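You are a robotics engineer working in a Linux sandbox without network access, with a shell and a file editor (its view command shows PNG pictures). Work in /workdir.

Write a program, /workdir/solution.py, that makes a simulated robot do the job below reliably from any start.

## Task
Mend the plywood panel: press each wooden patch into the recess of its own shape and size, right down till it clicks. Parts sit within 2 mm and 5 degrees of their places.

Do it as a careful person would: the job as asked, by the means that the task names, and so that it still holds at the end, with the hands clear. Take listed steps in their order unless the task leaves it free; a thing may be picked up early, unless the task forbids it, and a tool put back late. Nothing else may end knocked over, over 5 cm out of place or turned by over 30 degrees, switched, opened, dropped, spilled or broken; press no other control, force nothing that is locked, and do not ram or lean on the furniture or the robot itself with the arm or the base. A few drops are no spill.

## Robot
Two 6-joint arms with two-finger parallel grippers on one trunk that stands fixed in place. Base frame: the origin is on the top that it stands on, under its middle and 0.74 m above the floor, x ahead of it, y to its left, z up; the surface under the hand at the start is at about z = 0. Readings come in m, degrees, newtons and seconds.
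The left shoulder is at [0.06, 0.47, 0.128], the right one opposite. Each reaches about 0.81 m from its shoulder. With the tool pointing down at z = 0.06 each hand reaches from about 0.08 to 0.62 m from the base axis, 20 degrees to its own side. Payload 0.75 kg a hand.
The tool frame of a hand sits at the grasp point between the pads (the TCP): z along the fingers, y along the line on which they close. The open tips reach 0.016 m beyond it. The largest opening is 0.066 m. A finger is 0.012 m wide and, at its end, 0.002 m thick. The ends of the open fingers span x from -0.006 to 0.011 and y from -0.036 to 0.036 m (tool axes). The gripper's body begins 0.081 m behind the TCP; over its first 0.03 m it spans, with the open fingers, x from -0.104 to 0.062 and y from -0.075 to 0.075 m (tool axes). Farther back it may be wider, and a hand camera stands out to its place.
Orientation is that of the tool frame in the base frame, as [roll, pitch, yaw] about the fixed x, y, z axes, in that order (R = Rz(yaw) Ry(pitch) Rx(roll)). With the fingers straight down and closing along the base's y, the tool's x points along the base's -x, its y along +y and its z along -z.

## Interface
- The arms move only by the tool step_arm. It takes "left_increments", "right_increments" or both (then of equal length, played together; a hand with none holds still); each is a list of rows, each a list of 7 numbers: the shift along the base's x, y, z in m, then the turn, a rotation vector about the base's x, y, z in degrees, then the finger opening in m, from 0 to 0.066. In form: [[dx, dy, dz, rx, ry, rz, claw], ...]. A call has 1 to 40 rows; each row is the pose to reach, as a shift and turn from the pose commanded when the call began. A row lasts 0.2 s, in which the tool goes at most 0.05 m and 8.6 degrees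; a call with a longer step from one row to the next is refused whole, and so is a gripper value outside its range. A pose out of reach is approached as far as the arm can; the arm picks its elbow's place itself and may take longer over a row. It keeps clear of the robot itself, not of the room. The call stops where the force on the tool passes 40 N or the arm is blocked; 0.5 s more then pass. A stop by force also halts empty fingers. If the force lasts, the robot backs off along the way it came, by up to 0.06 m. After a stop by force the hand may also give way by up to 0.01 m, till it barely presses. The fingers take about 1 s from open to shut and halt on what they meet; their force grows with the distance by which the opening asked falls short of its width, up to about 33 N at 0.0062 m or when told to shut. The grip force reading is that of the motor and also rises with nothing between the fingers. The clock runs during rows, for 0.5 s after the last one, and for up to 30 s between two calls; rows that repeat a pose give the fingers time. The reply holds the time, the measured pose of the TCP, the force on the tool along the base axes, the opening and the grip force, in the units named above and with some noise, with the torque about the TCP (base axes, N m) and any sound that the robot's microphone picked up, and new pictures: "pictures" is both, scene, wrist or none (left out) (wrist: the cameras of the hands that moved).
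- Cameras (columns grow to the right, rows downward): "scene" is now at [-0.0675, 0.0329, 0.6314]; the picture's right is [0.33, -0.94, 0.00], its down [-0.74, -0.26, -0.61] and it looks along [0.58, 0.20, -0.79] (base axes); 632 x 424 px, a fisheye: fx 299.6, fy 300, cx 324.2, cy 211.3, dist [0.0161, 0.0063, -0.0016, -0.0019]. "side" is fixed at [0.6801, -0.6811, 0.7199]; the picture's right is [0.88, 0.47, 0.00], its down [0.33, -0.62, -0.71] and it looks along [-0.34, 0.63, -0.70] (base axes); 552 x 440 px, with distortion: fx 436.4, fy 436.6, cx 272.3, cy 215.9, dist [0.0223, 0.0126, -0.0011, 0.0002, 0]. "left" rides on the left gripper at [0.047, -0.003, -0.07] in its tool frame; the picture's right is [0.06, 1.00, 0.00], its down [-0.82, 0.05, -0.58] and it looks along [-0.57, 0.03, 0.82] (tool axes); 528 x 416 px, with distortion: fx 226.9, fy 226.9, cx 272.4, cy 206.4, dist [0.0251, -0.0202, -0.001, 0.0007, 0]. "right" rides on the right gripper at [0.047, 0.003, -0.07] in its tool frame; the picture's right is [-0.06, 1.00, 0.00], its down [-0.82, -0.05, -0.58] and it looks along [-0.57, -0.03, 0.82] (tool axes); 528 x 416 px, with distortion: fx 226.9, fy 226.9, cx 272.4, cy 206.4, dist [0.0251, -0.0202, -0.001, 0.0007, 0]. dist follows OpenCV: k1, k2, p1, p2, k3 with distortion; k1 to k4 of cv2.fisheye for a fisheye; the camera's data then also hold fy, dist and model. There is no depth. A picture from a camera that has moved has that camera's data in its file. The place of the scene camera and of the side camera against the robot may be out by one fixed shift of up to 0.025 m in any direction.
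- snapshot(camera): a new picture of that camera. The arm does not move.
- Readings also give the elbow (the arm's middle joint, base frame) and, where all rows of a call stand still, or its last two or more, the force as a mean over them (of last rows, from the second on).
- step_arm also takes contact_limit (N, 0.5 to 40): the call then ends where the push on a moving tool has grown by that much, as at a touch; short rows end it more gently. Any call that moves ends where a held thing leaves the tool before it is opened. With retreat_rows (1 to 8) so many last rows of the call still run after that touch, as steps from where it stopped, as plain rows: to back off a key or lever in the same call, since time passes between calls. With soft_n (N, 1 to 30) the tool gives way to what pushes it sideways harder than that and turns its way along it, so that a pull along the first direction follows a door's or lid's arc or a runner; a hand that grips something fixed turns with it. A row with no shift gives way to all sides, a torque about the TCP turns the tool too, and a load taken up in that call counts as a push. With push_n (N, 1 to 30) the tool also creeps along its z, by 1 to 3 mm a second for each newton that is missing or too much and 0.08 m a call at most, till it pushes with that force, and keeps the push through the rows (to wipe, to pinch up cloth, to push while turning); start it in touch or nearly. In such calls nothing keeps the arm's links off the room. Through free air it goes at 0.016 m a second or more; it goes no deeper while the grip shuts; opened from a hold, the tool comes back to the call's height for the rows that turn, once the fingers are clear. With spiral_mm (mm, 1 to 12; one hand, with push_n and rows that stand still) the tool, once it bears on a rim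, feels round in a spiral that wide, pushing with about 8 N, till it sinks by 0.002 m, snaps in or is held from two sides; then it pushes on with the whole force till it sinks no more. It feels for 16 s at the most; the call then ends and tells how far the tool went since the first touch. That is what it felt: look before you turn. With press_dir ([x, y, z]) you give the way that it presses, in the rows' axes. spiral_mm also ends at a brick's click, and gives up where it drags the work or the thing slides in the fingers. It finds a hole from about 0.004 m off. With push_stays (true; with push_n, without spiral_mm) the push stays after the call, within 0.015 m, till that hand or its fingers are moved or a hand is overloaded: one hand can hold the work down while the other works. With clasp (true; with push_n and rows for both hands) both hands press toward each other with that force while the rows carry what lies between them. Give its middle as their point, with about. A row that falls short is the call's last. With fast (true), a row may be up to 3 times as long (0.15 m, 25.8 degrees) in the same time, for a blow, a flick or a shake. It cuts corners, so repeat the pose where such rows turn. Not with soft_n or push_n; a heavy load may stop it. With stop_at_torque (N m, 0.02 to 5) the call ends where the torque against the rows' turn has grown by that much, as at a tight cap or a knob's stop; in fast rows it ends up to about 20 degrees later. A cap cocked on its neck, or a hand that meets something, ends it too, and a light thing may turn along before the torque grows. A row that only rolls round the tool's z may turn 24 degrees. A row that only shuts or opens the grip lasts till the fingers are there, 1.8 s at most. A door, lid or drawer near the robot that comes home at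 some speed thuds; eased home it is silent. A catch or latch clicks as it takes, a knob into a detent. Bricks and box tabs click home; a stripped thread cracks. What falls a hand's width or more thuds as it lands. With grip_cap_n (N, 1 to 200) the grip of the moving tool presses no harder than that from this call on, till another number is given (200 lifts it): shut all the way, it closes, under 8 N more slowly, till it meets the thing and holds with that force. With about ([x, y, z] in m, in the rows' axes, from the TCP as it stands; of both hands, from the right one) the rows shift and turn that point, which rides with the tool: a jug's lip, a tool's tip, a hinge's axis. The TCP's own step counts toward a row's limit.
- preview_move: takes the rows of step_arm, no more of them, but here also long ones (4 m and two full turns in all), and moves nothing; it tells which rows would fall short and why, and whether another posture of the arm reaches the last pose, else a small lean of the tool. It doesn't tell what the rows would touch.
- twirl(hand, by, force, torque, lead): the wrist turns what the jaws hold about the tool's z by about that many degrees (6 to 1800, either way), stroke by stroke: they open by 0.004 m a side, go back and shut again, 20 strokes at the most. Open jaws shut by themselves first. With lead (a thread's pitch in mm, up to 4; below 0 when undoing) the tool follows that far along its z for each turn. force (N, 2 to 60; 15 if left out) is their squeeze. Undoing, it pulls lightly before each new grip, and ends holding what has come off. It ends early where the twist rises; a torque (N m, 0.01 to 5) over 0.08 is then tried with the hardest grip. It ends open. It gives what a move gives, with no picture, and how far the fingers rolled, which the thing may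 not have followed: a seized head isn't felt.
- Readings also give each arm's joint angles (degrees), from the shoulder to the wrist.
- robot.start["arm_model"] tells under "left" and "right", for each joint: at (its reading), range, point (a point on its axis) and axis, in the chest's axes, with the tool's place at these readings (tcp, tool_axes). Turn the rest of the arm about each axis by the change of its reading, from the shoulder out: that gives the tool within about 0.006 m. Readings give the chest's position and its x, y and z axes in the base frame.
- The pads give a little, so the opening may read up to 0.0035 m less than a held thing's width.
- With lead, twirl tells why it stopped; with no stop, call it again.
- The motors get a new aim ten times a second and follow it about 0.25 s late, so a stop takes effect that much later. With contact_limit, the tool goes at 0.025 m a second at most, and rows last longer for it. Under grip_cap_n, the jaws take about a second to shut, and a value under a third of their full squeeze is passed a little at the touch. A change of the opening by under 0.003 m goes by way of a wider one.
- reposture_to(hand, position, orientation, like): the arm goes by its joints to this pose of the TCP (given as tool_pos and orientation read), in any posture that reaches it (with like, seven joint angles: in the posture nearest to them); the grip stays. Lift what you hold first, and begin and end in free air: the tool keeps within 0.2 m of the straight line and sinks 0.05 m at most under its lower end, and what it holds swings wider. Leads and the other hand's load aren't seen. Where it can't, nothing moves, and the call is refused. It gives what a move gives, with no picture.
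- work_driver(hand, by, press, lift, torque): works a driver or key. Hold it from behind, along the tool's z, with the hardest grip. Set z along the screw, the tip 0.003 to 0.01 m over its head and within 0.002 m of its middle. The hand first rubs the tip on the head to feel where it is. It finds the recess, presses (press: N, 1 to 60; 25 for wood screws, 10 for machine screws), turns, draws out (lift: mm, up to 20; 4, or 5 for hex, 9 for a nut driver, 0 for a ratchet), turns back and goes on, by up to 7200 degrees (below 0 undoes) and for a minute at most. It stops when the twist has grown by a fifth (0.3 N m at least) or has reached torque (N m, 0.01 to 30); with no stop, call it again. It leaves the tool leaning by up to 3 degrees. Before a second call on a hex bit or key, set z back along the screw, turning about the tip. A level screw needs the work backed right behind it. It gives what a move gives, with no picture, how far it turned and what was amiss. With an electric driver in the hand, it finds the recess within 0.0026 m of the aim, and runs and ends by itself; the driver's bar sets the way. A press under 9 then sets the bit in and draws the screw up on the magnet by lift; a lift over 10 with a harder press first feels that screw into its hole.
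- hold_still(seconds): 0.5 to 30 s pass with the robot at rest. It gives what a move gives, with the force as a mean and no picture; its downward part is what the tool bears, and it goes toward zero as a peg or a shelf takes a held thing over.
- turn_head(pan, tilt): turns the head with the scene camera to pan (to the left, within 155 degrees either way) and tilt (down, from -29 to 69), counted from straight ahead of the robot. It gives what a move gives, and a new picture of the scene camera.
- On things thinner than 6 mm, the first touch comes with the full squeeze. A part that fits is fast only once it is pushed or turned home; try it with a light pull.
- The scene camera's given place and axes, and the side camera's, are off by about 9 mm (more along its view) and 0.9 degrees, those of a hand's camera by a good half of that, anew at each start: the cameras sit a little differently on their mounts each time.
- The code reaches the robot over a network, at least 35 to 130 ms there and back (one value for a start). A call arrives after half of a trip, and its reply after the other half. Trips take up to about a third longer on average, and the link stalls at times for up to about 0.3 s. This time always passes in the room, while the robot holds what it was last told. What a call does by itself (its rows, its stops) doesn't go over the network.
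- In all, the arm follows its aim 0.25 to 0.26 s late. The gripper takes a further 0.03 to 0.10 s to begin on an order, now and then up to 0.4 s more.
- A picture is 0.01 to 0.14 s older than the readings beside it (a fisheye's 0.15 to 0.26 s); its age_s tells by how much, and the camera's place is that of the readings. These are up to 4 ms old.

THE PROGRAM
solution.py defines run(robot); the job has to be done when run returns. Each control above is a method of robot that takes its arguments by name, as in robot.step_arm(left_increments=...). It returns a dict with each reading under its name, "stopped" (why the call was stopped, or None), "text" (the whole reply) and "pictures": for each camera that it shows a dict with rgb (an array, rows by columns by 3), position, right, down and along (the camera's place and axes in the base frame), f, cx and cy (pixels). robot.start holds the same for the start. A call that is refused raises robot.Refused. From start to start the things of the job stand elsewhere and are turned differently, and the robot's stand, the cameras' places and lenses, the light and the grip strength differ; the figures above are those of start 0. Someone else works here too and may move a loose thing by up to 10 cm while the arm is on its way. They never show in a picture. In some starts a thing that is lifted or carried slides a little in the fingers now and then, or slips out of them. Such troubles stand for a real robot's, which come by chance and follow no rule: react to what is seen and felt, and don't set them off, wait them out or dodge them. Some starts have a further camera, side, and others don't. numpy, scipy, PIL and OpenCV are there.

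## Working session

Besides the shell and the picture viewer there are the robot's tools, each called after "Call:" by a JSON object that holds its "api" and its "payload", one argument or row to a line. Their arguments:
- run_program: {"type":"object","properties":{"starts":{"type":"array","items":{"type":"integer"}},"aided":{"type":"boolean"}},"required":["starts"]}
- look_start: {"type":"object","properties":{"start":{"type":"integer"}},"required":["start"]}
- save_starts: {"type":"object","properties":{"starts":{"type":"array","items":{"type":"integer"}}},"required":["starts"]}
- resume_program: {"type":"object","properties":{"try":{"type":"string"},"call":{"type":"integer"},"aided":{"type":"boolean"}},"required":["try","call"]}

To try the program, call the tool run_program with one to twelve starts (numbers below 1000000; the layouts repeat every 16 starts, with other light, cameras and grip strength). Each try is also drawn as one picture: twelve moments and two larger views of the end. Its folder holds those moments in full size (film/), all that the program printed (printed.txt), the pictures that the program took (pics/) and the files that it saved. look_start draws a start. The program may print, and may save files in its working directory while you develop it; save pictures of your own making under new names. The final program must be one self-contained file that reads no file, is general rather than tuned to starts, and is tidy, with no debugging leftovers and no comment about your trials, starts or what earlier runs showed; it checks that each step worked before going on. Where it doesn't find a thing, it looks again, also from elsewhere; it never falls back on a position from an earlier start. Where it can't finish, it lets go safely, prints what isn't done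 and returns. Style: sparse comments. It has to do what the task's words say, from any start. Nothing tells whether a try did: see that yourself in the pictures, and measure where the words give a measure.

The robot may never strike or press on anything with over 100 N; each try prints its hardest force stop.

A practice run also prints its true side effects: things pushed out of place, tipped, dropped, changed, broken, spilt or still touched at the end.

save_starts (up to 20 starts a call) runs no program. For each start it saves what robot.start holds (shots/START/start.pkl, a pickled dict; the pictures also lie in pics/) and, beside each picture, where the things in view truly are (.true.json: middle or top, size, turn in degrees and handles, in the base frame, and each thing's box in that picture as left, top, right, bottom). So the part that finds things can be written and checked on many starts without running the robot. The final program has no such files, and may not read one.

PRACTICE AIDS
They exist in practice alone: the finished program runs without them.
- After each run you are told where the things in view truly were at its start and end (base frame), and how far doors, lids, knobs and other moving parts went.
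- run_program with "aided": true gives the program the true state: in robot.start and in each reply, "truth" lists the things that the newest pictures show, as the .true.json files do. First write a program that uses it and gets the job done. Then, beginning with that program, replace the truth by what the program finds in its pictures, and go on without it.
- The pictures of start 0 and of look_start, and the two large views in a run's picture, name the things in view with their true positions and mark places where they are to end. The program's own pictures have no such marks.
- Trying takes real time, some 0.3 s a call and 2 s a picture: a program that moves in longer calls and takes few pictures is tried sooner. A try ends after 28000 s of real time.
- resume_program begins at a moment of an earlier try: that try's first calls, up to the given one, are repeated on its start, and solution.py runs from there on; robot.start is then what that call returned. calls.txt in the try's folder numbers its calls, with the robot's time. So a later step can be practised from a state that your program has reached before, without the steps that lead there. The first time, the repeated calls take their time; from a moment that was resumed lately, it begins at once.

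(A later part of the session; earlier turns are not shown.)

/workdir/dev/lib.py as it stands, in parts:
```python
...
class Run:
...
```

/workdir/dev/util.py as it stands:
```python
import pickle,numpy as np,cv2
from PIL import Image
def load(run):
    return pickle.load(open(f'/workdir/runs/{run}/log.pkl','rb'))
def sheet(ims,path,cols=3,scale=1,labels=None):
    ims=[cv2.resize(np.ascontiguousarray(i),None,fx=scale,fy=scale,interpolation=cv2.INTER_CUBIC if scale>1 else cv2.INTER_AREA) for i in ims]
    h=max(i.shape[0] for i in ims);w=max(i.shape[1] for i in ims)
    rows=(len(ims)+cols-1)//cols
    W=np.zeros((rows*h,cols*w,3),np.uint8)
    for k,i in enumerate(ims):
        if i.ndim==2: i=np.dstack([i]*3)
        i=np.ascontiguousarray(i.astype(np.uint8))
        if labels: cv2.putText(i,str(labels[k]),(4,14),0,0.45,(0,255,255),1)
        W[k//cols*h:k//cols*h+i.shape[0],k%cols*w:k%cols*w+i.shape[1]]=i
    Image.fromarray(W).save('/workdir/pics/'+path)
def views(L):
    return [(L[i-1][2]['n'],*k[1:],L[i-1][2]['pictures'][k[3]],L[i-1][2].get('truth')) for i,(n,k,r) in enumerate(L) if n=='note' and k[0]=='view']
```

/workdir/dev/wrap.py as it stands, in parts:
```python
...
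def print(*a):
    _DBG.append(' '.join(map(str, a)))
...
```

```bash
cd /workdir/dev; cat src/g_job.py
```

```text
# ---------------------------------------------------------------- doing the job

# Reach, swing, height, yaw and lean of the hand for calibrating; no yaw means facing the panel.
SIGHTING_POSES = ((0.3, 0, 0.16, None, 0), (0.5, 35, 0.12, None, 0), (0.52, 10, 0.07, -90, 0), (0.5, 0, 0.1, 0, 15),
                  (0.45, -20, 0.07, 10, 0), (0.5, 0, 0.12, 90, -10), (0.2, 0, 0.15, None, 10))
MOST_TURNS = 12
PRESS_POINTS = (0, 0.25, -0.25)  # along a patch, in lengths


class Job:
    def __init__(self, robot):
        self.robot = robot
        self.arms = [Arm(robot, side, self.hear) for side in ("left", "right")]
        self.panel = self.bench = self.first_view = None
        self.held = self.grip = None
        self.mirages = []
        self.turns, self.setbacks = dict.fromkeys(SHAPES, 0), dict.fromkeys(SHAPES, 0)
        self.clicks = 0

    def hear(self, sounds):
        """A patch snaps as it takes, and pops if it comes loose again."""
        balance = sounds.count("snap") + sounds.count("click") - sounds.count("pop")
        if not balance or not self.bench:
            return
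        self.clicks += balance
        for shape in SHAPES if balance > 0 else list(self.panel.filled):
            if shape.gap(self.panel.seat(shape), self.arm.tip()[None, :3, 3]) < 0.015:
                self.bench.mark(shape, fast=balance > 0)

    def park(self, arms):
        for arm in arms:
            rest = hand_pose([*(arm.shoulder + [0.24, 0]), 0.22], 0)
            if np.linalg.norm(difference(rest, arm.tip())) > 0.1:
                arm.go(rest)

    def take_turn(self, arm):
        self.park([other for other in self.arms if other is not arm])
        self.arm = arm

    def survey(self):
        """Map the panel, calibrate the arms against it and spot the patches."""
        self.park(self.arms)
        for pan, tilt in ((0, 55), (-15, 48), (15, 62), (0, 42)):
            self.panel = Panel.find(View(self.robot.turn_head(pan=pan, tilt=tilt)["pictures"]["scene"]))
            if self.panel:
                break
        else:
            raise Setback("the panel was not found")
        self.panel.refine([view for arm in self.arms for view in self.calibrate(arm)])
        self.bench = Bench(self.panel, self.arms)
        self.park(self.arms)
        self.first_view = self.overview()
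        self.note(self.first_view)

    def calibrate(self, arm):
        """Let an arm's camera sight the panel from several postures; gives the views."""
        self.take_turn(arm)
        middle, views = self.panel.pose[:2, 3], []
        toward = bearing(middle - arm.shoulder)
        sense = -np.sign(toward) * DEG
        for reach, swing, height, yaw, lean in SIGHTING_POSES:
            spot = arm.shoulder + reach * heading(toward + sense * swing)
            yaw = bearing(middle - spot) if yaw is None else toward + sense * yaw
            arm.go(hand_pose([*spot, height], yaw, lean * DEG))
            view = arm.look()
            agreeing, share, information = self.panel.locate(view)
            if agreeing > 80 and share > 0.6:
                arm.learn(arm.angles, view.pose, information)
                views.append(view)
        if len(views) < 4:
            raise Setback(f"the {arm.side} hand's camera does not make out the panel")
        return views

    def note(self, view, wanted=None, least=SURE, *region):
        """Enter the loose patches that a view shows; for the wanted one, less support will do."""
        shapes = [shape for shape in SHAPES if shape not in self.panel.filled]
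        found = {}
        for seen in find_patches(view, self.panel, shapes, *region):
            doubted = any(shape == seen.shape and np.linalg.norm(seen.spot - spot) < 0.015
                          for shape, spot in self.mirages)
            if seen.support > (least if seen.shape == wanted and not doubted else SURE + 0.05 * doubted):
                found.setdefault(seen.shape, seen.pose)
        self.bench.loose.update(found)
        return wanted in found

    def overview(self):
        view = View(self.robot.snapshot(camera="scene")["pictures"]["scene"])
        self.panel.align(view, (12, 8, 5, 3, 2), 0.015, 0.4 * DEG)
        return view

    def search(self, shape):
        """Look for a patch from the head, then wherever something has changed, then all over."""
        self.park(self.arms)
        view = self.overview()
        if self.note(view, shape):
            return
        view = view.without(other.body(pose) for other, pose in self.bench.patches())
        for spot in find_changes(self.first_view, view, self.panel)[:4]:
            self.take_turn(min(self.arms, key=lambda arm: arm.reach(spot)))
            place = flat(*spot, self.panel.ground(spot) + THICKNESS / 2)
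            tip = self.arm.pointing_at(place[:3, 3])
            if self.arm.can_come_down_to(tip) and self.arm.clears_robot(tip) and self.inspect(shape, place, tip):
                return
        if self.note(view, shape, 0.4):
            return
        for arm, swing in product(self.arms, np.radians([-20, 0, 20, 40, 60, 80])):
            self.take_turn(arm)
            sense = -np.sign(arm.shoulder[1])
            arm.claw = WIDE_OPEN
            arm.go(hand_pose([*(arm.shoulder + 0.34 * heading(sense * swing)), 0.19], sense * (swing + np.pi / 2)))
            if self.note(arm.look(), shape, 0.5, arm.tip()[:2, 3], 0.25):
                return
        self.mirages.clear()
        raise Setback("it is nowhere to be seen")

    def inspect(self, shape, known, tip):
        """Place a patch from close by; one that does not seem to lie flat is seen from two sides."""
        arm = self.arm
        stand = arm.tip() if arm.hovers_over(tip) else backed(tip, HOVER)
        arm.claw = WIDE_OPEN
        arm.go(stand)
        view = arm.look()
        self.bench.loose.pop(shape, None)
        if self.note(view, shape, 0.64, known[:2, 3], 0.14):
            return True
        seen = retrace(view, shape, known)
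        if seen.support < 0.62:
            swing = np.copysign(0.05 / arm.reach(stand[:2, 3]), -bearing(stand[:2, 3] - arm.shoulder))
            arm.go(flat(*arm.shoulder, 0, swing) @ flat(*-arm.shoulder, 0) @ stand)
            seated = [other.body(self.panel.seat(other)) for other in self.panel.filled]
            seen = find_tilted([view.without(seated), arm.look().without(seated)], self.panel, shape, known[:2, 3])
            arm.go(stand)
        if seen.support < 0.5:
            self.mirages.append((shape, known[:2, 3]))
            return False
        self.bench.loose[shape] = seen.pose
        return True

    def approach(self, shape):
        """Bring a hand over a patch; gives the fingertip pose in which to grasp it."""
        watcher = None
        for _ in range(5):
            if watcher is None:
                self.take_turn(self.bench.hands(shape)[0])
            arm, tip, opening = self.bench.grasp(shape)
            if arm is watcher and arm.hovers_over(tip):
                arm.claw = opening
                return tip
            self.take_turn(arm)
            if not self.inspect(shape, self.bench.loose[shape], tip):
                raise Setback("it is not where it was seen")
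            watcher = arm
        raise Setback("it does not stay in one place")

    def pick(self, shape):
        tip = self.approach(shape)
        arm = self.arm
        self.bench.failed_grasps.append(tip)  # until it has worked
        arm.go(backed(tip, 0.02), pace=0.015)
        arm.settle(backed(tip, 0.018), 0.0025, 0.005)
        arm.settle(tip, 0.001, 0.0008)
        seen = retrace(arm.look(), shape, self.bench.loose[shape], 0.005)
        if seen.support < 0.35 or np.linalg.norm(difference(tip, arm.tip())[:3]) > 0.007:
            raise Setback("the fingers are not round it")
        facing = bearing(np.cross(arm.tip()[:3, 1] @ seen.pose[:3, :3], UP))
        skew = 0 if shape.kind == "round" else wrapped(facing, np.pi)
        on_edge = tilt_of(seen.pose) > ON_EDGE
        pose = toppled(shape, seen.pose, arm.tip()) if on_edge else seen.pose @ flat(0, 0, 0, facing - skew)
        del self.bench.loose[shape]
        arm.grip(0)
        if not arm.holding:
            raise Setback("the fingers shut on nothing")
        self.held, self.grip = shape, np.linalg.inv(arm.tip()) @ pose
        self.grip[1, 3] = 0
        arm.withdraw(0.03)
        self.check_grip(arm.look(), np.linspace(0, skew, 1 + int(abs(skew) / (5 * DEG))))
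        self.bench.failed_grasps.pop()

    def check_grip(self, view, twists=(0, -0.1, 0.1)):
        """Measure the grip anew; a patch counts as sunk or tipped only on clear evidence."""
        if not self.arm.holding:
            raise Setback("it slipped out of the fingers")
        if abs(self.grip[1, 2]) > 0.2:  # held askew, and only to be laid down
            return
        view = view.without(self.panel.features(self.arm.tip()[:2, 3]))
        poses = [self.arm.tip() @ self.grip @ flat(x, 0, 0, twist) for x in (0, -0.004, 0.004) for twist in twists]
        best = best_trace([view], self.held, poses, HELD)
        sunk = [best.pose @ frame((x, 0, z)) for x in (0, 0.003) for z in (0.003, -0.002, -0.006)]
        tipped = [pose @ frame(vector=(0, pitch, 0)) for pose in sunk for pitch in (-0.2, 0.2)]
        bar = best.support
        for starts, freedom, margin in ((sunk, SUNK, 0.1), (tipped, TIPPED, 0.16)):
            fit = best_trace([view], self.held, starts, freedom)
            if fit.support > bar + margin:
                best = fit
            bar = max(bar, fit.support)
        self.grip = np.linalg.inv(self.arm.tip()) @ best.pose

    def grip_suits_recess(self):
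        """Whether the patch is held squarely, with its underside clear of the fingertips."""
        fingers = local(self.grip, hand_points(np.eye(4), self.arm.opening))
        square = self.grip[1, 1] > np.cos(12 * DEG) and abs(self.arm.opening - self.held.girth()) < 0.003
        return square and -self.grip[2, 2] > np.cos(25 * DEG) and 0.004 < fingers[:, 2].min() + THICKNESS / 2 < 0.013

    def let_go(self):
        arm = self.arm
        arm.relax()
        arm.grip(min(arm.opening + RELEASE, WIDE_OPEN))
        self.held = None
        arm.withdraw(0.05)

    def set_down(self):
        arm, shape = self.arm, self.held
        wood = WoodMap(self.overview(), self.panel)
        clutter = wood.grid[(wood.mask > 0) & (self.panel.distance(wood.grid) > 0.006)]
        pose = self.bench.resting(arm, shape, self.grip, clutter)
        arm.go(raised(laying(shape, pose, self.grip), CARRY_HEIGHT - THICKNESS / 2))
        self.check_grip(arm.look())
        tip = laying(shape, pose, self.grip)
        self.bench.failed_spots.append(pose[:2, 3])
        arm.go(raised(tip, 0.009), pace=0.012)
        arm.settle(raised(tip, 0.003), 0.003, 0.002)
        if arm.push < TOUCH_FORCE:
            arm.go(raised(arm.tip(), tip[2, 3] - 0.002 - arm.tip()[2, 3]), pace=0.003, pressing=True)
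        self.bench.failed_spots.pop()
        self.bench.loose[shape] = pose
        self.let_go()

    def sight_recess(self, seat):
        """Look at the recess from beside it; gives the seat as this arm's readings will find it."""
        arm, aside = self.arm, self.held.width + 0.018
        stands = [raised(seat @ frame((0.012, side * aside, 0)), CARRY_HEIGHT - seat[2, 3]) for side in (1, -1)]
        stands = [stand @ np.linalg.inv(self.grip) for stand in stands + [raised(seat, CARRY_HEIGHT - seat[2, 3])]]
        nearer = min(stands[:2], key=lambda stand: arm.reach(stand[:2, 3]))
        arm.go(stands[2] if arm.posture(nearer) is None else nearer)
        view = arm.look()
        self.check_grip(view)
        seated = [shape.body(self.panel.seat(shape)) for shape in self.panel.filled]
        view = view.without(seated + [self.held.body(arm.tip() @ self.grip)])
        assumed = view.pose
        agreeing = self.panel.align(view, (7, 4, 2), 0.0015, 0.2 * DEG)[0]
        return assumed @ np.linalg.inv(view.pose) @ seat if agreeing > 25 else seat

    def press(self, tip):
        """Push down toward a pose, harder by steps, till it clicks; tells whether it went in."""
        arm, aim, clicks = self.arm, self.arm.tip(), self.clicks
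        if arm.push > TOUCH_FORCE:
            raise Setback("something lies in the way")
        aim[:3, 3] = tip[:3, 3]
        for beyond in (0.002, 0.006, 0.01, 0.015, 0.021, 0.028):
            arm.go(raised(aim, -beyond), pace=0.003, pressing=True)
            if self.clicks > clicks or self.held in self.panel.filled:
                return True
            miss = difference(arm.tip(), tip)
            entered = -0.008 < miss[2] < RECESS_DEPTH / 2 and np.linalg.norm(miss[:2]) < 0.003
            on_panel = hand_points(arm.tip(), arm.opening)[:, 2].min() < PANEL_TOP - 0.001
            if arm.push > (PRESS_FORCE if entered else TOUCH_FORCE) or beyond > 0.008 and (on_panel or not entered):
                break
        return entered

    def insert(self, seat):
        arm, shape = self.arm, self.held
        for offset in (0, 0, 0.001, -0.001):
            found = self.sight_recess(seat)
            if not self.grip_suits_recess():
                break
            tip = found @ frame((offset, 0, 0)) @ np.linalg.inv(self.grip)
            arm.go(raised(tip, RECESS_DEPTH + 0.022), pace=0.012)
            arm.settle(raised(tip, RECESS_DEPTH + 0.02), 0.003, 0.005)
            arm.settle(raised(tip, RECESS_DEPTH + 0.006), 0.0007, 0.0035)
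            if self.press(tip):
                self.bench.mark(shape, fast=shape in self.panel.filled)
                self.let_go()
                self.press_home(shape, found)
                return
            arm.relax()
            arm.go(raised(arm.tip(), 0.02), pace=0.01)
        self.set_down()

    def press_on_top(self, shape, seat, along):
        """Press on a patch in its recess with the fingertips; tells whether it is down."""
        arm = self.arm
        tip = arm.pointing_at(carry(seat, np.array([along * shape.length, 0, THICKNESS / 2])))
        arm.claw = 0.004
        arm.go(raised(tip, 0.03))
        arm.settle(raised(tip, 0.01), 0.0015, 0.004)
        down = self.press(tip)
        arm.relax()
        arm.withdraw(0.04)
        return down

    def press_home(self, shape, seat):
        for along in PRESS_POINTS:
            if shape in self.panel.filled or not self.press_on_top(shape, seat, along):
                break
        if shape not in self.panel.filled:
            raise Setback("it did not click")

    def press_again(self, shape, along):
        self.take_turn(self.bench.owner(shape))
        if not self.press_on_top(shape, self.panel.seat(shape), along):
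            self.bench.mark(shape, fast=False)

    def advance(self, shape):
        """Bring one patch into its recess, or else to a place from where that can be done."""
        if shape not in self.bench.loose:
            self.search(shape)
        self.pick(shape)
        seat = self.bench.seating(self.arm, shape, self.grip) if self.grip_suits_recess() else None
        if seat is None:
            self.set_down()
        else:
            self.insert(seat)

    def recover(self):
        """After a setback, end with an empty hand in free air."""
        arm = self.arm
        arm.relax()
        if self.held in self.panel.filled or not arm.holding:
            self.held = None
        if self.held:
            arm.withdraw(0.03)
            self.set_down()
        elif arm.tip()[2, 3] < CARRY_HEIGHT:
            self.let_go()

    def put_away(self):
        """As a last resort, lower the held patch where it is till it touches, and let go."""
        arm, start = self.arm, self.arm.tip()
        for depth in np.arange(0, self.held.body(start @ self.grip)[:, 2].min(), 0.004):
            if arm.push < TOUCH_FORCE:
                arm.go(raised(start, -depth), pressing=True)
        self.bench.loose[self.held] = arm.tip() @ self.grip
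        self.let_go()

    def work_on(self, shape, step, *arguments):
        try:
            step(shape, *arguments)
        except (Setback, self.robot.Refused) as setback:
            print(f"Setback with the {shape.name} patch: {setback}")
            self.setbacks[shape] += 1
            if not self.attempt(self.recover) and self.held:
                self.attempt(self.put_away)

    def fill_recesses(self):
        """Stay with a patch that is begun unless it gives much trouble; then take the nearest."""
        def rank(shape):
            pose = self.bench.loose.get(shape)
            way = np.inf if pose is None else np.linalg.norm(difference(pose, self.arm.tip())[:2])
            return self.setbacks[shape] // 3, self.turns[shape] == 0, way

        while todo := [shape for shape in SHAPES if shape not in self.panel.filled and self.turns[shape] < MOST_TURNS]:
            shape = min(todo, key=rank)
            self.turns[shape] += 1
            self.work_on(shape, self.advance)

    def mend(self):
        self.fill_recesses()
        for along, shape in product(PRESS_POINTS, SHAPES):
            if shape in self.panel.filled and self.clicks < len(self.panel.filled):  # some patch has popped
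                self.work_on(shape, self.press_again, along)
                self.fill_recesses()

    def report(self):
        filled = self.panel.filled if self.panel else ()
        undone = [f"the {shape.name} patch is not home" for shape in SHAPES if shape not in filled]
        if self.clicks < len(filled):
            undone.append("a patch has come loose and did not click again")
        print("Not done: " + "; ".join(undone) if undone else "All patches have clicked into their recesses.")

    def attempt(self, step, *arguments):
        for _ in range(3):
            try:
                step(*arguments)
                return True
            except (Setback, self.robot.Refused) as setback:
                print(f"Setback: {setback}")
        return False


def run(robot):
    job = Job(robot)
    if job.attempt(job.survey):
        job.mend()
    job.attempt(job.park, job.arms)
    job.report()
```

```bash
cd /workdir/dev; diff src_v7/f_plan.py src/f_plan.py; diff src_v7/g_job.py src/g_job.py; cat wrap.py wrap2.py wrap3.py; cat lib.py ed.py
```

```text
6c6
< GRIPPER_BODY = np.array([[x, y * half, -0.097] for x, half in ((0.062, 0.075), (-0.104, 0.03)) for y in (-1, 0, 1)])
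---
> GRIPPER_BODY = np.array(list(product((0.062, -0.104), (-0.075, 0, 0.075), [-0.097])))
27,30c27,40
< def toppled(shape, pose):
<     """Where a patch on edge comes to lie, seen from itself, if it is let go halfway over."""
<     halfway = frame((0, 0, 0.3 * shape.width + 0.003), (52 * DEG, 0, 0))
<     return levelled(shape, pose) @ np.linalg.inv(halfway)
---
> def toppled(shape, pose, tip):
>     """Where a patch pinched on edge comes to lie, seen from the hand, if that rolls halfway over and lets go."""
>     lying = tip @ frame(vector=(0, np.pi, 0)) @ frame(vector=(-52 * DEG, 0, 0))
>     lying[:3, 3] = pose[:3, 3]
>     return lying @ frame(UP * (local(lying, shape.body(pose))[:, 2].min() + 0.003))
> 
> 
> def laying(shape, pose, grip):
>     """The fingertip pose that lays a held patch on the table, as flat as the gripper's body allows."""
>     tip = pose @ np.linalg.inv(grip)
>     while carry(tip, GRIPPER_BODY)[:, 2].min() < 0.015 and tilt_of(tip) > 10 * DEG:
>         tip = nudged(tip, np.r_[0, 0, 0, 2 * DEG * unit(np.cross(UP, tip[:3, 2]))])
>         tip = raised(tip, -shape.body(tip @ grip)[:, 2].min())
>     return tip
83a94
>         shifts = np.arange(0, np.clip(0.135 - reach, 0.001, 0.55 * shape.length), 0.0025)  # away from the foot
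90,91c101
<             for yaw, lift in product(np.arange(0, 360, 10) * DEG, (0, 0.0025)):
<                 skew = 0 if shape.kind == "round" and base is patch else abs(wrapped(yaw, np.pi))
---
>             for yaw, lift, shift in product(np.arange(0, 360, 10) * DEG, (0, 0.0025), shifts):
93,94c103,108
<                 cramped = 0.15 + 0.045 * (abs(np.sin(swivel)) + np.sin(lean) * np.cos(swivel)) - reach
<                 cost = (abs(lean) + 1.5 * skew + 0.05 * abs(swivel)) / (10 * DEG) + 400 * (max(cramped, 0) + 2 * lift)
---
>                 sideways, inward = abs(np.sin(swivel)), -np.sin(lean) * np.cos(swivel)
>                 if reach + shift < max(FOOT_RADIUS, UPRIGHT_REACH - 0.012 - 0.075 * inward) + 0.015 * sideways:
>                     continue
>                 skew = 0 if shape.kind == "round" and base is patch else abs(wrapped(yaw, np.pi))
>                 cramped = max(UPRIGHT_REACH + 0.045 * (sideways - inward) - reach, 0)
>                 cost = (abs(lean) + 1.5 * skew + 0.05 * abs(swivel)) / (10 * DEG) + 400 * (cramped + shift + 2 * lift)
97c111
<                 tip = base @ grasp_pose(yaw, lean, lift)
---
>                 tip = flat(*(shift * heading(outward)), 0) @ base @ grasp_pose(yaw, lean, lift)
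99c113
<                 yield cost + penalty, tip
---
>                 yield cost + penalty + 130 * max(arm.stretch(tip) - 0.97, 0), tip
129c143
<                 tip = pose @ np.linalg.inv(grip)
---
>                 tip = laying(shape, pose, grip)
101,104c101,104
<             tip = self.arm.pointing_at(np.r_[spot, self.panel.ground(spot) + THICKNESS / 2])
<             if self.arm.can_come_down_to(tip) and self.arm.clears_robot(tip):
<                 if self.inspect(shape, frame(tip[:3, 3]), tip):
<                     return
---
>             place = flat(*spot, self.panel.ground(spot) + THICKNESS / 2)
>             tip = self.arm.pointing_at(place[:3, 3])
>             if self.arm.can_come_down_to(tip) and self.arm.clears_robot(tip) and self.inspect(shape, place, tip):
>                 return
168c168,169
<         pose = toppled(shape, seen.pose) if tilt_of(seen.pose) > ON_EDGE else seen.pose @ flat(0, 0, 0, facing - skew)
---
>         on_edge = tilt_of(seen.pose) > ON_EDGE
>         pose = toppled(shape, seen.pose, arm.tip()) if on_edge else seen.pose @ flat(0, 0, 0, facing - skew)
216c217
<         arm.go(raised(pose @ np.linalg.inv(self.grip), CARRY_HEIGHT - THICKNESS / 2))
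---
>         arm.go(raised(laying(shape, pose, self.grip), CARRY_HEIGHT - THICKNESS / 2))
218c219
<         tip = pose @ np.linalg.inv(self.grip)
---
>         tip = laying(shape, pose, self.grip)
222c223,224
<         arm.go(raised(arm.tip(), tip[2, 3] - 0.002 - arm.tip()[2, 3]), pace=0.003, pressing=True)
---
>         if arm.push < TOUCH_FORCE:
>             arm.go(raised(arm.tip(), tip[2, 3] - 0.002 - arm.tip()[2, 3]), pace=0.003, pressing=True)
326,330c328,332
<         """As a last resort, lower the held patch where it is and let go."""
<         arm = self.arm
<         corners = self.held.body(arm.tip() @ self.grip)
<         ground = PANEL_TOP + THICKNESS - RECESS_DEPTH if self.panel.distance(corners[:, :2]).min() < 0 else 0.003
<         arm.go(raised(arm.tip(), ground - corners[:, 2].min()), pace=0.005)
---
>         """As a last resort, lower the held patch where it is till it touches, and let go."""
>         arm, start = self.arm, self.arm.tip()
>         for depth in np.arange(0, self.held.body(start @ self.grip)[:, 2].min(), 0.004):
>             if arm.push < TOUCH_FORCE:
>                 arm.go(raised(start, -depth), pressing=True)


import pickle as _pk, time as _time, traceback as _tb
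np.set_printoptions(suppress=True, linewidth=200, precision=2)
_LOG = []
def note(*a):
    _LOG.append(('note', a, {}))
class _Rec:
    def __init__(s, r):
        s._r = r; s.start = r.start; s.Refused = r.Refused; s.n = 0; _LOG.append(('start', {}, dict(r.start)))
    def __getattr__(s, name):
        def f(**k):
            r = getattr(s._r, name)(**k); s.n += 1; d = dict(r); d['n'] = s.n; _LOG.append((name, k, d)); return r
        return f
_DBG = []; _HEARD = []
_print = print
def print(*a):
    _DBG.append(' '.join(map(str, a)))
_run = run
def run(robot):
    t = _time.time()
    try:
        _run(_Rec(robot))
    finally:
        print('real', round(_time.time() - t), 'cpu', round(_time.process_time()))
        open('dbg.txt', 'w').write('\n'.join(_DBG) + '\n'); _print(sum('Setback' in l for l in _DBG), 'setbacks;', sum('press False' in l for l in _DBG), 'misses;', {k: _HEARD.count(k) for k in set(_HEARD)}, *_DBG[-2:])
        _pk.dump(_LOG, open('log.pkl', 'wb'))


SC = np.array([1e3] * 3 + [57.3] * 3)
def _n():
    for e in _LOG[::-1]:
        if 'n' in e[2]: return e[2]['n']
    return 0
def _truth(shape):
    for e in _LOG[::-1]:
        if e[2].get('pictures'):
            for t in e[2].get('truth') or []:
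                if t['name'] == shape.name + ' patch': return f"T{t['centre']} yaw {t['yaw']} tilt {t['tilt']}"
            return ''
def _p(pose):
    return np.r_[pose[:3, 3] * 1e3, pose[:2, 2] / DEG, yaw_of(pose) / DEG].round(1)
def _g(grip):
    return _p(frame(vector=(0, np.pi, 0)) @ grip)
def _hook(cls, name, after=None, before=None):
    old = getattr(cls, name)
    def new(self, *a, **k):
        if before: before(self, *a, **k)
        t = _time.process_time(); r = old(self, *a, **k); _hook.dt = _time.process_time() - t
        if after: after(self, r, *a, **k)
        return r
    setattr(cls, name, new)
_TR = []; _BT = []; _FP = []
_trace = trace; _best_trace = best_trace; _find_patches = find_patches; _find_tilted = find_tilted
def trace(*a, **k):
    r = _trace(*a, **k); _TR.append(r); del _TR[:-20]; return r
def best_trace(*a, **k):
    r = _best_trace(*a, **k); _BT.append(r); del _BT[:-20]; return r
def find_patches(*a, **k):
    r = _find_patches(*a, **k); _FP[:] = r; return r
def find_tilted(views, panel, shape, spot):
    r = _find_tilted(views, panel, shape, spot); note('tilted', _n(), shape.name, spot, [k.name for k in panel.filled]); print(f'  [{_n()}] TILTED {r.support:.2f}', _p(r.pose), 'tilt', round(tilt_of(r.pose) / DEG)); return r
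_hook(Arm, 'look', lambda s, v: note('look', _n(), s.side, v.pose, s.tip(), s.opening))
_hook(Arm, 'settle', lambda s, r, tip, a, h: a < 0.002 and print(f'    [{_n()}] settle', r, _n() - s._n0, difference(s.tip(), tip) * SC), lambda s, *a: setattr(s, '_n0', _n()))
_hook(Arm, 'learn', None, lambda s, q, cam, info: len(s.sightings) > 3 and print(f'  [{_n()}] cal', s.side, len(s.sightings), difference(cam, s.tip() @ s.mount()) * SC))
_hook(Job, 'survey', lambda s, r: (note('cal', {a.side: (a.calibration, a.sightings) for a in s.arms}, s.panel.pose, {k.name: p for k, p in s.panel.recesses.items()}),
      [print(a.side, a.calibration * np.r_[[57.3] * 6, SC, SC]) for a in s.arms]))
_hook(Job, 'advance', None, lambda s, sh: print(f'[{_n()}] t={s.arm.reply["time_s"]} == {sh.name}'))
_hook(Job, 'note', lambda s, r, v, w=None, least=0, *reg: (note('note', _n(), v.pose, [k.name for k in s.panel.filled], reg), print(f'  [{_n()}] seen', ', '.join(f'{x.shape.name} {x.support:.2f}' for x in _FP if x.support > 0.45))))
_hook(Bench, 'grasp', lambda s, r, sh: print(f'  [{_n()}] grasp', r[0].side, 'patch', _p(s.loose[sh]), 'r', round(r[0].reach(r[1][:2, 3]), 3), 'lean', round(np.arcsin(r[1][2, 0]) / -DEG), 'open', round(r[2] * 1e3), np.degrees(r[0].solve(r[1])).round(), f'{_hook.dt:.1f}s'))
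_hook(Bench, 'resting', lambda s, r, *a: print(f'  [{_n()}] rest', _p(r), f'{_hook.dt:.1f}s'))
_hook(Arm, 'grip', lambda s, r, o, **k: o == 0 and print(f'  [{_n()}] shut', s.opening, 'seen', round(_TR[-1].support, 2), _g(np.linalg.inv(s.tip()) @ _TR[-1].pose), 'z', round(_TR[-1].pose[2, 3] * 1e3, 1)))
def _cg(s, r, v, *a):
    note('grip', _n(), s.held.name, s._g0, s.grip); d = abs(_g(s.grip) - _g(s._g0))
    print(f'  [{_n()}] grip', _g(s.grip), [round(float(f.support), 2) for f in _BT[-3:]], 'SLID' * bool(d[:3].max() > 1.5 or d[3] > 2 or (d[5] > 1.5 and s.held.kind != 'round')), s.arm.opening, _truth(s.held))
_hook(Job, 'check_grip', _cg, lambda s, v, *a: setattr(s, '_g0', s.grip))
_hook(Job, 'sight_recess', lambda s, r, seat: print(f'  [{_n()}] drift', difference(r, seat) * SC))
_hook(Job, 'press', lambda s, r, tip: print(f'  [{_n()}] press', r, 'CLICK' * (s.clicks > s._c0), _n() - s._n0, difference(s.arm.tip(), tip) * SC, s.arm.reply[s.arm.side + '_force']), lambda s, *a: (setattr(s, '_n0', _n()), setattr(s, '_c0', s.clicks)))
_hook(Job, 'search', None, lambda s, sh: print(f'  [{_n()}] SEARCH'))
_find_changes = find_changes
def find_changes(a, b, p):
    r = _find_changes(a, b, p); print(f'  [{_n()}] CHANGES', (np.array(r) * 1e3).round().tolist()); return r
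_hook(Job, 'inspect', lambda s, r, sh, *a: print(f'  [{_n()}] inspect', r, _truth(sh)))
_hook(Job, 'hear', lambda s, r, x: x != 'None' and (_HEARD.append(x), x != 'snap' and print(f'  [{_n()}] HEARD', x)))
_hook(Job, 'press_again', None, lambda s, sh, al: print(f'[{_n()}] t={s.arm.reply["time_s"]} == {sh.name}\n  [{_n()}] HEARD again'))


_pick = Job.pick; _dropped = set(); _rng = []
def _fumble(s, shape):
    _pick(s, shape)
    if not _rng: _rng.append(np.random.default_rng(int(s.robot.start['pictures']['scene']['rgb'].sum()) + SEED))
    rng, arm = _rng[0], s.arm
    if not s.held or shape in _dropped: return
    _dropped.add(shape)
    if rng.random() > 0.3: return
    over = rng.random() < 0.6
    for _ in range(3000):
        spot = rng.uniform([0.1, -0.45], [0.55, 0.4]); d = s.panel.distance(spot)
        roll = 0 if rng.random() < (0.7 if over else 0.2) else rng.choice([-1, 1]) * rng.uniform(40, 66) * DEG
        tip = flat(*spot, 0.05 + 0.014 * abs(roll) * over, bearing(spot - arm.shoulder) + rng.uniform(-1.5, 1.5)) @ frame(vector=(roll, 0, 0)) @ frame(vector=(0, np.pi, 0))
        if (d < 0.02 if over else d > 0.04) and 0.25 < arm.reach(spot) < 0.55 and arm.posture(tip) is not None and all(np.linalg.norm(p[:2, 3] - spot) > 0.04 for p in s.bench.loose.values()) and s.bench.clearance(hand_points(raised(tip, -0.008), 0.066)) > 0.01 and np.linalg.norm(spot) > 0.2: break
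    arm.go(raised(tip, 0.03), tip); arm.grip(0.066); arm.go(backed(tip, 0.04), hand_pose([*spot, 0.09], bearing(spot - arm.shoulder))); arm.grip(0)
    s.robot.snapshot(camera=arm.side)
    print(f'  [{_n()}] DROP', (spot * 1e3).round(), round(roll / DEG), _truth(shape))
    raise Setback('dropped')
Job.pick = _fumble
SEED = 5
_fill = Job.fill_recesses; _once = []
def _knock(s):
    _fill(s)
    if _once or len(s.panel.filled) < 9: return
    _once.append(1); rng = _rng[0]
    for k, i in enumerate(rng.permutation(9)[:2]):
        shape = SHAPES[i]; s.bench.mark(shape, fast=False); tip = s.approach(shape); arm = s.arm
        arm.go(backed(tip, 0.02), pace=0.015); arm.settle(tip, 0.001, 0.0008); arm.grip(0)
        out = k == 1 and rng.random() < 0.5; start = arm.tip()
        arm.go(raised(start, 0.014 if out else 0.004), pace=0.003)
        if out: arm.go(raised(start, 0.012) @ frame((0, rng.choice([0.008, 0.03]), 0)), pace=0.01)
        s.let_go(); s.bench.mark(shape, fast=True); s.robot.snapshot(camera=arm.side)
        print(f'[{_n()}] t=0 == {shape.name}\n  [{_n()}] DROP', out, _truth(shape))
#Job.fill_recesses = _knock
import glob, sys, pickle, numpy as np, cv2
from util import *
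for f in sorted(glob.glob('/workdir/dev/src/[a-g]_*.py')): exec(compile(open(f).read(), f, 'exec'))
np.set_printoptions(suppress=True, linewidth=200, precision=2)
BY = {s.name: s for s in SHAPES}
class Run:
    def __init__(s, name):
        name = str(name).split('.'); name = glob.glob(f'/workdir/runs/{int(name[0]):03d}_start' + (name[1] if name[1:] else '*'))[0].split('/')[-1]
        s.L = L = load(name); s.calls = {e[2]['n']: e for e in L if 'n' in e[2]}
        s.notes = [e[1] for e in L if e[0] == 'note']
        s.looks = {n[1]: n for n in s.notes if n[0] == 'look'}
        s.noted = {n[1]: n for n in s.notes if n[0] == 'note'}
        s.grips = {n[1]: n for n in s.notes if n[0] == 'grip'}
        cal = [n for n in s.notes if n[0] == 'cal']
        if cal:
            s.cal = cal[0]; s.panel = Panel(cal[0][2]); s.panel.recesses = {BY[k]: v for k, v in cal[0][3].items()}
    def view(s, n):
        if n in s.looks:
            _, _, side, cam, tip, opening = s.looks[n]
            v = View(s.calls[n][2]['pictures'][side]); v.pose = cam.copy(); v.tip = tip; v.side = side; v.opening = opening
            v = v.without([carry(tip, (Arm.FINGER + [0, opening / 2, 0]) * [1, sd, 1]) for sd in (1, -1)])
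        else:
            v = View(s.calls[n][2]['pictures']['scene'])
            if n in s.noted: v.pose = s.noted[n][2].copy()
        v.truth = {t['name'].replace(' patch', ''): t for t in s.calls[n][2].get('truth') or []}
        return v
def over(v, items, scale=1, crop=None, hid=True):
    im = np.uint8(np.clip(v.rgb, 0, 255)).copy()
    im = cv2.resize(im, None, fx=scale, fy=scale, interpolation=cv2.INTER_CUBIC)
    if hid:
        for c in cv2.findContours(v.hidden, cv2.RETR_LIST, cv2.CHAIN_APPROX_SIMPLE)[0]: cv2.polylines(im, [c * scale], True, (0, 0, 255), 1)
    for shape, pose, col in items:
        for z in (-.5, .5):
            p = v.project(carry(pose, at_height(shape.corners(), z * THICKNESS)))
            cv2.polylines(im, [np.int32(np.round(((p + .5) * scale - .5) * 16))], True, col, 1, cv2.LINE_AA, 4)
    if crop is not None:
        c, h = crop; c = np.int32(np.array(c) * scale); h = h * scale
        im = cv2.copyMakeBorder(im, h, h, h, h, cv2.BORDER_CONSTANT)[c[1]:c[1] + 2 * h, c[0]:c[0] + 2 * h]
    return im
def zoom(v, f, span=2, N=300):
    pts, nr = silhouette(v, f.shape, f.pose); p = v.project(carry(f.pose, pts)); c = (p.max(0) + p.min(0)) / 2; h = int(np.ptp(p, axis=0).max() / 2 * 1.25) + 4; k = N / (2 * h)
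    M = np.array([[k, 0, N / 2 - k * c[0]], [0, k, N / 2 - k * c[1]]]); im = cv2.warpAffine(np.uint8(np.clip(v.rgb, 0, 255)), M, (N, N), flags=cv2.INTER_CUBIC)
    ok, e, _ = patch_edges(v, f.shape, f.pose, pts, nr, span)
    for q in p: cv2.circle(im, tuple(np.int32(np.round(M @ np.r_[q, 1]))), 1, (0, 255, 255), -1)
    for q in e[ok]: cv2.circle(im, tuple(np.int32(np.round(M @ np.r_[q, 1]))), 1, (255, 0, 255), -1)
    return im
def pp(pose): return np.r_[pose[:3, 3] * 1e3, pose[:2, 2] / DEG, yaw_of(pose) / DEG].round(1)
def gg(grip): return pp(frame(vector=(0, np.pi, 0)) @ grip)
class Ed:
    def __init__(s, n):
        import glob; s.p = glob.glob(f'/workdir/dev/src/{n}_*.py')[0] if len(n) == 1 else n; s.s = open(s.p).read()
    def sub(s, a, b):
        assert s.s.count(a) == 1, (s.s.count(a), a); s.s = s.s.replace(a, b); s.save()
    def between(s, a, b, new):
        assert s.s.count(a) == 1, (s.s.count(a), a); i = s.s.index(a); j = s.s.index(b, i) if b else len(s.s); s.s = s.s[:i] + new + s.s[j:]; s.save()
    def save(s): open(s.p, 'w').write(s.s)
```

View /workdir/pics/c4.png

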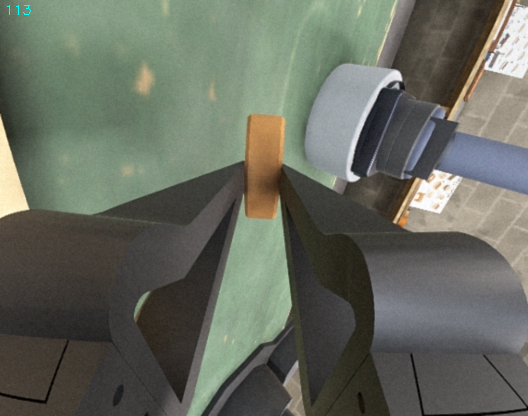

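```bash
cd /workdir/dev; cat c4.py; python3 story.py 027_start18 "large butterfly" | head -70
```

```text
from lib import *
R=Run(sys.argv[1]); ims=[];lab=[]
for n in map(int,sys.argv[2].split(',')):
    p=R.calls[n][2]['pictures']; ims+= [x['rgb'] for x in p.values()]; lab+=[n]*len(p)
sheet(ims,'c4.png',cols=min(3,len(ims)),scale=float(sys.argv[3]) if sys.argv[3:] else 0.8,labels=lab)
|431
 [431] grasp left patch [506.8 287.3 7.5 -0. 0. 171. ] r 0.46 lean 0 open 42 [24. 28. 90. -1. 61. 15.] 0.1s
 [433] seen large butterfly 0.94, medium boat 0.69
 [433] inspect True T[0.483, 0.285, 0.008] yaw -8.0 tilt 0
 [433] grasp left patch [507.5 288.1 8.1 0. -0. 171.1] r 0.46 lean 0 open 42 [24. 28. 89. -1. 61. 15.] 0.1s
 [437] settle None 3 [-0.06 -0.42 0.14 -0.2 -0.5 0.14]
 [439] shut 0.0226 seen 0.84 [ -2.7 -0.9 -1.1 0.6 0.1 -179.9] z 8.0
 [441] grip [-2.4 0. -0.9 0.7 0.1 -0.6] [0.72, 0.73, 0.74] 0.0226 T[0.483, 0.287, 0.048] yaw -8.0 tilt 0
 [445] shut 0.0 seen 0.31 [ -6.4 258.6 -51.1 6.4 6.8 48.8] z 38.6
 [446] DROP [295. 147.] 53 T[0.274, 0.144, 0.026] yaw -28.0 tilt 0
Setback with the large butterfly patch: dropped
|447
 [447] SEARCH
 [449] seen medium boat 0.93, large boat 0.85, small butterfly 0.87, large round 0.80, medium round 0.72, large butterfly 0.58, tiny boat 0.55
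 [449] CHANGES [[289.0, 145.0]]
 [451] seen 
 [453] TILTED 0.46 [294.6 150.5 26.5 0.1 0. 150.8] tilt 0
 [454] inspect False T[0.274, 0.144, 0.026] yaw -28.0 tilt 0
 [454] seen large butterfly 0.58
 [456] seen medium boat 0.92, large round 0.75
 [458] seen medium boat 0.93, small butterfly 0.94, large round 0.91
 [460] seen medium boat 0.89, large round 0.92, small butterfly 0.84, large butterfly 0.48
 [462] seen tiny boat 0.71
 [464] seen tiny boat 0.65
 [466] seen 
 [470] seen large boat 0.92, medium round 0.74
 [472] seen medium round 0.95, large boat 0.82
 [474] seen 
 [476] seen 
 [478] seen 
 [480] seen 
Setback with the large butterfly patch: it is nowhere to be seen
|481
 [481] SEARCH
 [484] seen medium boat 0.93, large boat 0.85, small butterfly 0.86, large round 0.79, medium round 0.73, large butterfly 0.60, tiny boat 0.56
 [484] CHANGES [[288.0, 144.0], [300.0, 156.0]]
 [486] seen 
 [488] TILTED 0.49 [294.6 150.2 25.7 0.1 -0. 150.6] tilt 0
 [489] inspect False T[0.274, 0.144, 0.026] yaw -28.0 tilt 0
 [491] seen 
 [493] TILTED 0.48 [294.8 150.1 26.2 0.1 -0. 150.9] tilt 0
 [494] inspect False T[0.274, 0.144, 0.026] yaw -28.0 tilt 0
 [494] seen large butterfly 0.60
 [496] seen medium boat 0.81, large round 0.71
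 [498] seen medium boat 0.93, large round 0.95, small butterfly 0.91
 [500] seen large round 0.90, medium boat 0.85, small butterfly 0.83
 [502] seen tiny boat 0.74
 [504] seen tiny boat 0.69
 [506] seen 
 [510] seen large boat 0.91, medium round 0.83
 [512] seen medium round 0.95, large boat 0.82
 [514] seen 
 [516] seen 
 [518] seen 
 [520] seen 
Setback with the large butterfly patch: it is nowhere to be seen
|844
 [844] SEARCH
 [846] seen medium round 0.75, large butterfly 0.70, tiny boat 0.55
 [846] grasp left patch [294. 152.5 25.5 0. 0. 151.7] r 0.388 lean 0 open 42 [ 58. 15. 108. -1. 56. 29.] 0.1s
 [848] seen medium round 0.80
 [850] TILTED 0.47 [293. 152.3 26.9 -0.1 0. 151.4] tilt 0
 [851] inspect False T[0.273, 0.145, 0.026] yaw -28.0 tilt 0
Setback with the large butterfly patch: it is not where it was seen
|852
 [852] SEARCH
 [854] seen medium round 0.77, large butterfly 0.68, tiny boat 0.56
 [854] CHANGES [[288.0, 146.0]]
 [856] seen tiny boat 0.49
 [858] TILTED 0.43 [293.7 151.8 26.1 0. 0. 151.5] tilt 0
```

```bash
cd /workdir/dev; python3 story.py 027_start18 "tiny boat" | head -60; cat c2.py
```

```text
|79
 [79] grasp left patch [266.1 289.5 7.5 0. 0. 140.8] r 0.262 lean 0 open 38 [ 47. -3. 137. -1. 45. 7.] 0.1s
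 [81] seen tiny boat 0.89
 [81] inspect True T[0.242, 0.282, 0.008] yaw -39.0 tilt 0
 [81] grasp left patch [266.4 288.9 7.3 -0. 0. 139.3] r 0.262 lean 0 open 38 [ 47. -3. 136. -1. 45. 6.] 0.1s
 [83] settle None 1 [ 0.12 0.93 0.66 -0.09 -0.19 0.34]
 [85] shut 0.0198 seen 0.82 [ -2.1 -0.9 -1. 0.1 0.1 -179.8] z 7.1
 [87] grip [-2.1 -0.1 -0.9 -0. 0. 0.3] [0.7, 0.74, 0.75] 0.0198 T[0.242, 0.282, 0.047] yaw -40.0 tilt 0
 [91] shut 0.0 seen 0.59 [-93.3 -94.6 -41.7 -8. 2.4 -14.7] z 47.3
 [92] DROP [391. 332.] -41 T[0.353, 0.365, 0.01] yaw 16.0 tilt 90
Setback with the tiny boat patch: dropped
|93
 [93] SEARCH
 [95] seen medium boat 0.93, large butterfly 0.93, large boat 0.85, small butterfly 0.86, large round 0.86, small round 0.82, medium round 0.72, tiny 
 [95] CHANGES [[379.0, 372.0]]
 [97] seen large round 0.89, large butterfly 0.85, medium boat 0.74
 [99] TILTED 0.69 [378. 370.6 14.6 -15.2 54.8 14.4] tilt 83
 [100] inspect True T[0.353, 0.365, 0.01] yaw 16.0 tilt 90
 [100] grasp left patch [378. 370.6 14.6 -15.2 54.8 14.4] r 0.308 lean 0 open 34 [ 20. 4. 126. -1. 48. 35.] 0.1s
 [102] seen medium boat 0.93, large round 0.92
 [102] inspect True T[0.353, 0.365, 0.01] yaw 16.0 tilt 90
 [102] grasp left patch [377.7 370.3 15.1 -15.4 54.7 14.5] r 0.308 lean 0 open 34 [ 20. 3. 126. -1. 49. 35.] 0.1s
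 [104] settle None 1 [-0.21 -0.23 0.45 0.13 0.07 0.02]
 [106] shut 0.0142 seen 0.86 [-2.9 0.1 1. -0.4 56.8 -0.7] z 15.7
 [108] grip [-3. 0. -4.5 0.1 45.2 -0. ] [0.7, 0.74, 0.75] 0.0142 T[0.353, 0.366, 0.044] yaw 16.0 tilt 89
 [111] rest [175. 20. 7.5 0. 0. 100.1] 0.1s
 [113] grip [-3. 0. -4.5 0.1 45.2 -0. ] [0.7, 0.74, 0.75] 0.0142 T[0.158, 0.015, 0.048] yaw 94.0 tilt 40
|119
 [121] grasp right patch [175. 20. 7.5 0. 0. 100.1] r 0.496 lean 0 open 38 [ 78. 35. 78. -1. 69. -23.] 0.3s
 [123] seen 
 [125] TILTED 0.68 [167.2 14. 16.6 -54.7 -13.6 98.6] tilt 80
 [126] inspect True T[0.148, 0.008, 0.01] yaw 101.0 tilt 90
 [127] grasp right patch [167.2 14. 16.6 -54.7 -13.6 98.6] r 0.488 lean 0 open 38 [ 79. 33. 80. -1. 70. -26.] 0.2s
 [132] settle None 4 [-0.3 1.11 1.08 0.66 -0.25 -0.01]
 [134] shut 0.0142 seen 0.54 [-2.9 -0.7 -0.2 0.3 56.4 -5.4] z 15.6
 [136] grip [-2.9 0. -6.1 -0.2 45.2 -0.1] [0.7, 0.74, 0.75] 0.0142 T[0.147, 0.007, 0.046] yaw 106.0 tilt 91
 [138] rest [160. 20. 7.5 0. 0. 78.5] 0.0s
 [140] grip [-2.9 0. -6.1 -0.2 45.2 -0.1] [0.7, 0.74, 0.75] 0.0142 T[0.142, 0.014, 0.049] yaw 74.0 tilt 41
|146
 [147] grasp right patch [160. 20. 7.5 0. 0. 78.5] r 0.493 lean 0 open 38 [80. 34. 79. -1. 69. 0.] 0.2s
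 [149] seen 
 [151] TILTED 0.75 [ 153.7 25.5 13.1 54.7 -14.6 -102.8] tilt 81
 [152] inspect True T[0.136, 0.017, 0.01] yaw 79.0 tilt 90
 [153] grasp right patch [ 153.7 25.5 13.1 54.7 -14.6 -102.8] r 0.497 lean 0 open 38 [81. 35. 77. -1. 70. 5.] 0.2s
 [157] settle None 3 [-0.17 -0.74 -0.93 0.16 -0.39 -0.12]
 [159] shut 0.0143 seen 0.47 [ -2.7 -0.1 0.8 0. -56.6 -178. ] z 14.0
 [161] grip [-2.7 0. -5.5 0. 45.1 -0. ] [0.7, 0.74, 0.75] 0.0142 T[0.136, 0.017, 0.047] yaw 76.0 tilt 90
 [163] rest [160. 20. 7.5 0. 0. 78.5] 0.0s
 [165] grip [-2.7 0. -5.5 0. 45.1 -0. ] [0.7, 0.74, 0.75] 0.0142 T[0.144, 0.013, 0.052] yaw 72.0 tilt 40
|172
 [173] grasp right patch [160. 20. 7.5 0. 0. 78.5] r 0.493 lean 0 open 38 [80. 34. 79. -1. 69. 0.] 0.2s
 [175] seen 
 [177] TILTED 0.73 [ 154.1 23.1 12.1 54.5 -15.1 -103.3] tilt 81
 [178] inspect True T[0.136, 0.014, 0.01] yaw 79.0 tilt 90
 [179] grasp right patch [ 154.1 23.1 12.1 54.5 -15.1 -103.3] r 0.495 lean 0 open 38 [81. 34. 78. -1. 70. 5.] 0.2s
 [183] settle None 3 [ 1.01 -0.26 -0.23 0.34 -0.47 -0.27]
 [185] shut 0.0142 seen 0.51 [ -4.1 -0.1 0.6 0.4 -56.5 -177.4] z 13.3
 [187] grip [-4.2 0. -5.7 0.1 45.2 0.1] [0.7, 0.74, 0.75] 0.0142 T[0.136, 0.015, 0.048] yaw 76.0 tilt 91
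 [189] rest [160. 20. 7.5 0. 0. 78.5] 0.0s
 [191] grip [-4.2 0. -5.7 0.1 45.2 0.1] [0.7, 0.74, 0.75] 0.0142 T[0.144, 0.012, 0.052] yaw 74.0 tilt 41
from lib import *
R=Run(sys.argv[1])
for rng in sys.argv[2:]:
  a,b=map(int,rng.split('-'))
  for n in range(a,b+1):
    name,k,r=R.calls[n]
    if name!='step_arm': print(n,name,r['text'][:300].replace('\n',' | ')); continue
    side="left" if "left_increments" in k else "right"; rows=np.array(k[side+'_increments'])
    print(n,len(rows),(rows[-1,:6]*[1e3,1e3,1e3,1,1,1]).round(1),(np.array(r[side+'_tool_pos'])*1e3).round(1),r[side+'_joint angles'],r[side+'_force'],r.get("heard",""))
```

```bash
cd /workdir/dev; python3 c2.py 27.18 112-120 139-147; python3 - <<'E'
from lib import *
R=Run('27.18')
for n in range(116,120):
    print(n, np.array(R.calls[n][1]['left_increments'])*[1e3,1e3,1e3,1,1,1,1e3], R.calls[n][2]['left_orientation'], R.calls[n][2]['left_opening'])
E
python3 c4.py 27.18 451,453,449 1.0; ls ../runs | tail -3
```

```text
112 19 [-191.4 -352.1  -14.7   24.6   47.6   80.7] [168.8  16.2  55.8] [59.4, 37.9, 0.0, 79.3, 43.6, 85.5, 146.3] [-8.8, 15.0, 1.4] 
113 1 [0. 0. 0. 0. 0. 0.] [168.8  16.   55.8] [59.4, 37.9, 0.0, 79.3, 43.6, 85.5, 146.3] [-7.5, 15.5, 1.0] 
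114 4 [ -2.8  -0.6 -35.1  -0.6   0.7   0.3] [166.4  12.4  24.8] [59.5, 41.3, 0.0, 80.2, 45.3, 82.3, 142.8] [2.0, -1.4, 4.3] 
115 2 [ 2.3  2.7 -5.8 -0.1 -0.5  0.2] [166.4  12.6  22.4] [59.5, 41.3, 0.0, 80.6, 45.3, 81.9, 142.5] [5.6, -9.6, 11.4] 
116 2 [ 0.3  1.7 -4.2  1.  -0.1  0.2] [166.5  11.9  21.9] [59.6, 41.1, 0.0, 80.9, 45.3, 81.2, 142.6] [7.0, -13.5, 13.3] 
117 1 [0. 0. 0. 0. 0. 0.] [166.5  11.9  21.9] [59.6, 41.1, 0.0, 80.9, 45.3, 81.1, 142.6] [6.2, -12.5, 12.7] 
118 1 [0. 0. 0. 0. 0. 0.] [166.6  12.   21.9] [59.6, 41.1, 0.0, 80.9, 45.2, 81.1, 142.6] [-1.5, 2.2, -0.4] 
119 6 [40.4  3.1 55.8 -2.4 -1.8  0.2] [204.3  23.3  50.1] [55.4, 40.5, 0.0, 75.9, 42.7, 88.1, 144.2] [-1.1, 0.8, -8.3] 
120 23 [ 94.2 459.5 167.2 -28.5 -42.8 -94.7] [304.9 476.8 235.4] [-0.7, -22.2, 0.0, 110.9, -1.1, 90.4, -1.4] [11.1, -1.6, 5.0] 
139 11 [  8.4   0.4 -22.5  -4.9  52.  -22.4] [160.4   4.3  62.5] [61.3, 42.6, 0.0, 70.2, 44.4, 91.3, -28.4] [-10.3, -17.1, 0.6] 
140 1 [0. 0. 0. 0. 0. 0.] [160.5   4.4  62.6] [61.3, 42.6, 0.0, 70.1, 44.4, 91.3, -28.4] [-10.7, -16.8, 0.5] 
141 4 [ -0.2  -2.1 -35.4   0.1   0.7  -0.1] [161.6   2.7  29.9] [60.9, 45.7, 0.0, 71.5, 45.0, 88.7, -32.0] [-0.1, 1.1, 4.7] 
142 2 [-0.6  0.9 -5.7  0.4  0.3  0.1] [161.4   4.1  29.8] [60.7, 45.9, 0.0, 71.6, 45.7, 88.5, -32.6] [4.0, 4.1, 10.0] 
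143 2 [-1.1  0.4 -3.9  0.4  0.5  0.2] [161.7   5.3  30.2] [60.6, 45.9, 0.0, 71.6, 46.3, 88.4, -32.6] [0.4, -0.8, 14.2] 
144 1 [0. 0. 0. 0. 0. 0.] [161.7   5.4  30.4] [60.6, 45.9, 0.0, 71.7, 46.4, 88.4, -32.7] [1.5, -1.9, 15.8] 
145 1 [0. 0. 0. 0. 0. 0.] [161.7   5.4  30.4] [60.6, 45.9, 0.0, 71.7, 46.4, 88.4, -32.7] [-2.7, -5.8, 14.7] 
146 6 [43.2 -4.9 55.7  2.1 -1.5 -0.4] [200.2  -3.8  56.1] [56.5, 46.1, 0.0, 65.9, 44.7, 95.0, -32.0] [-4.1, -3.3, -6.8] 
147 preview_move every row is in reach
116 [[ 0.34  1.71 -4.25  1.02 -0.07  0.21  0.  ]
 [ 0.34  1.71 -4.25  1.02 -0.07  0.21  0.  ]] [132.2, -1.2, -79.5] 0.0142
117 [[0. 0. 0. 0. 0. 0. 0.]] [132.2, -1.3, -79.5] 0.0142
118 [[ 0.   0.   0.   0.   0.   0.  32.2]] [132.3, -1.2, -79.5] 0.0322
119 [[ 8.99 -4.39 26.58 -2.53 -1.59  0.01 32.2 ]
 [14.61 -2.94 31.47 -2.46 -1.66  0.03 32.2 ]
 [23.24 -1.32 39.6  -2.46 -1.67  0.06 32.2 ]
 [31.85  0.69 47.73 -2.43 -1.72  0.11 32.2 ]
 [40.43  3.11 55.84 -2.37 -1.79  0.16 32.2 ]
 [40.43  3.11 55.84 -2.37 -1.79  0.16 32.2 ]] [132.3, -0.7, -79.7] 0.0322
027_start31
027_start45
027_start6
```

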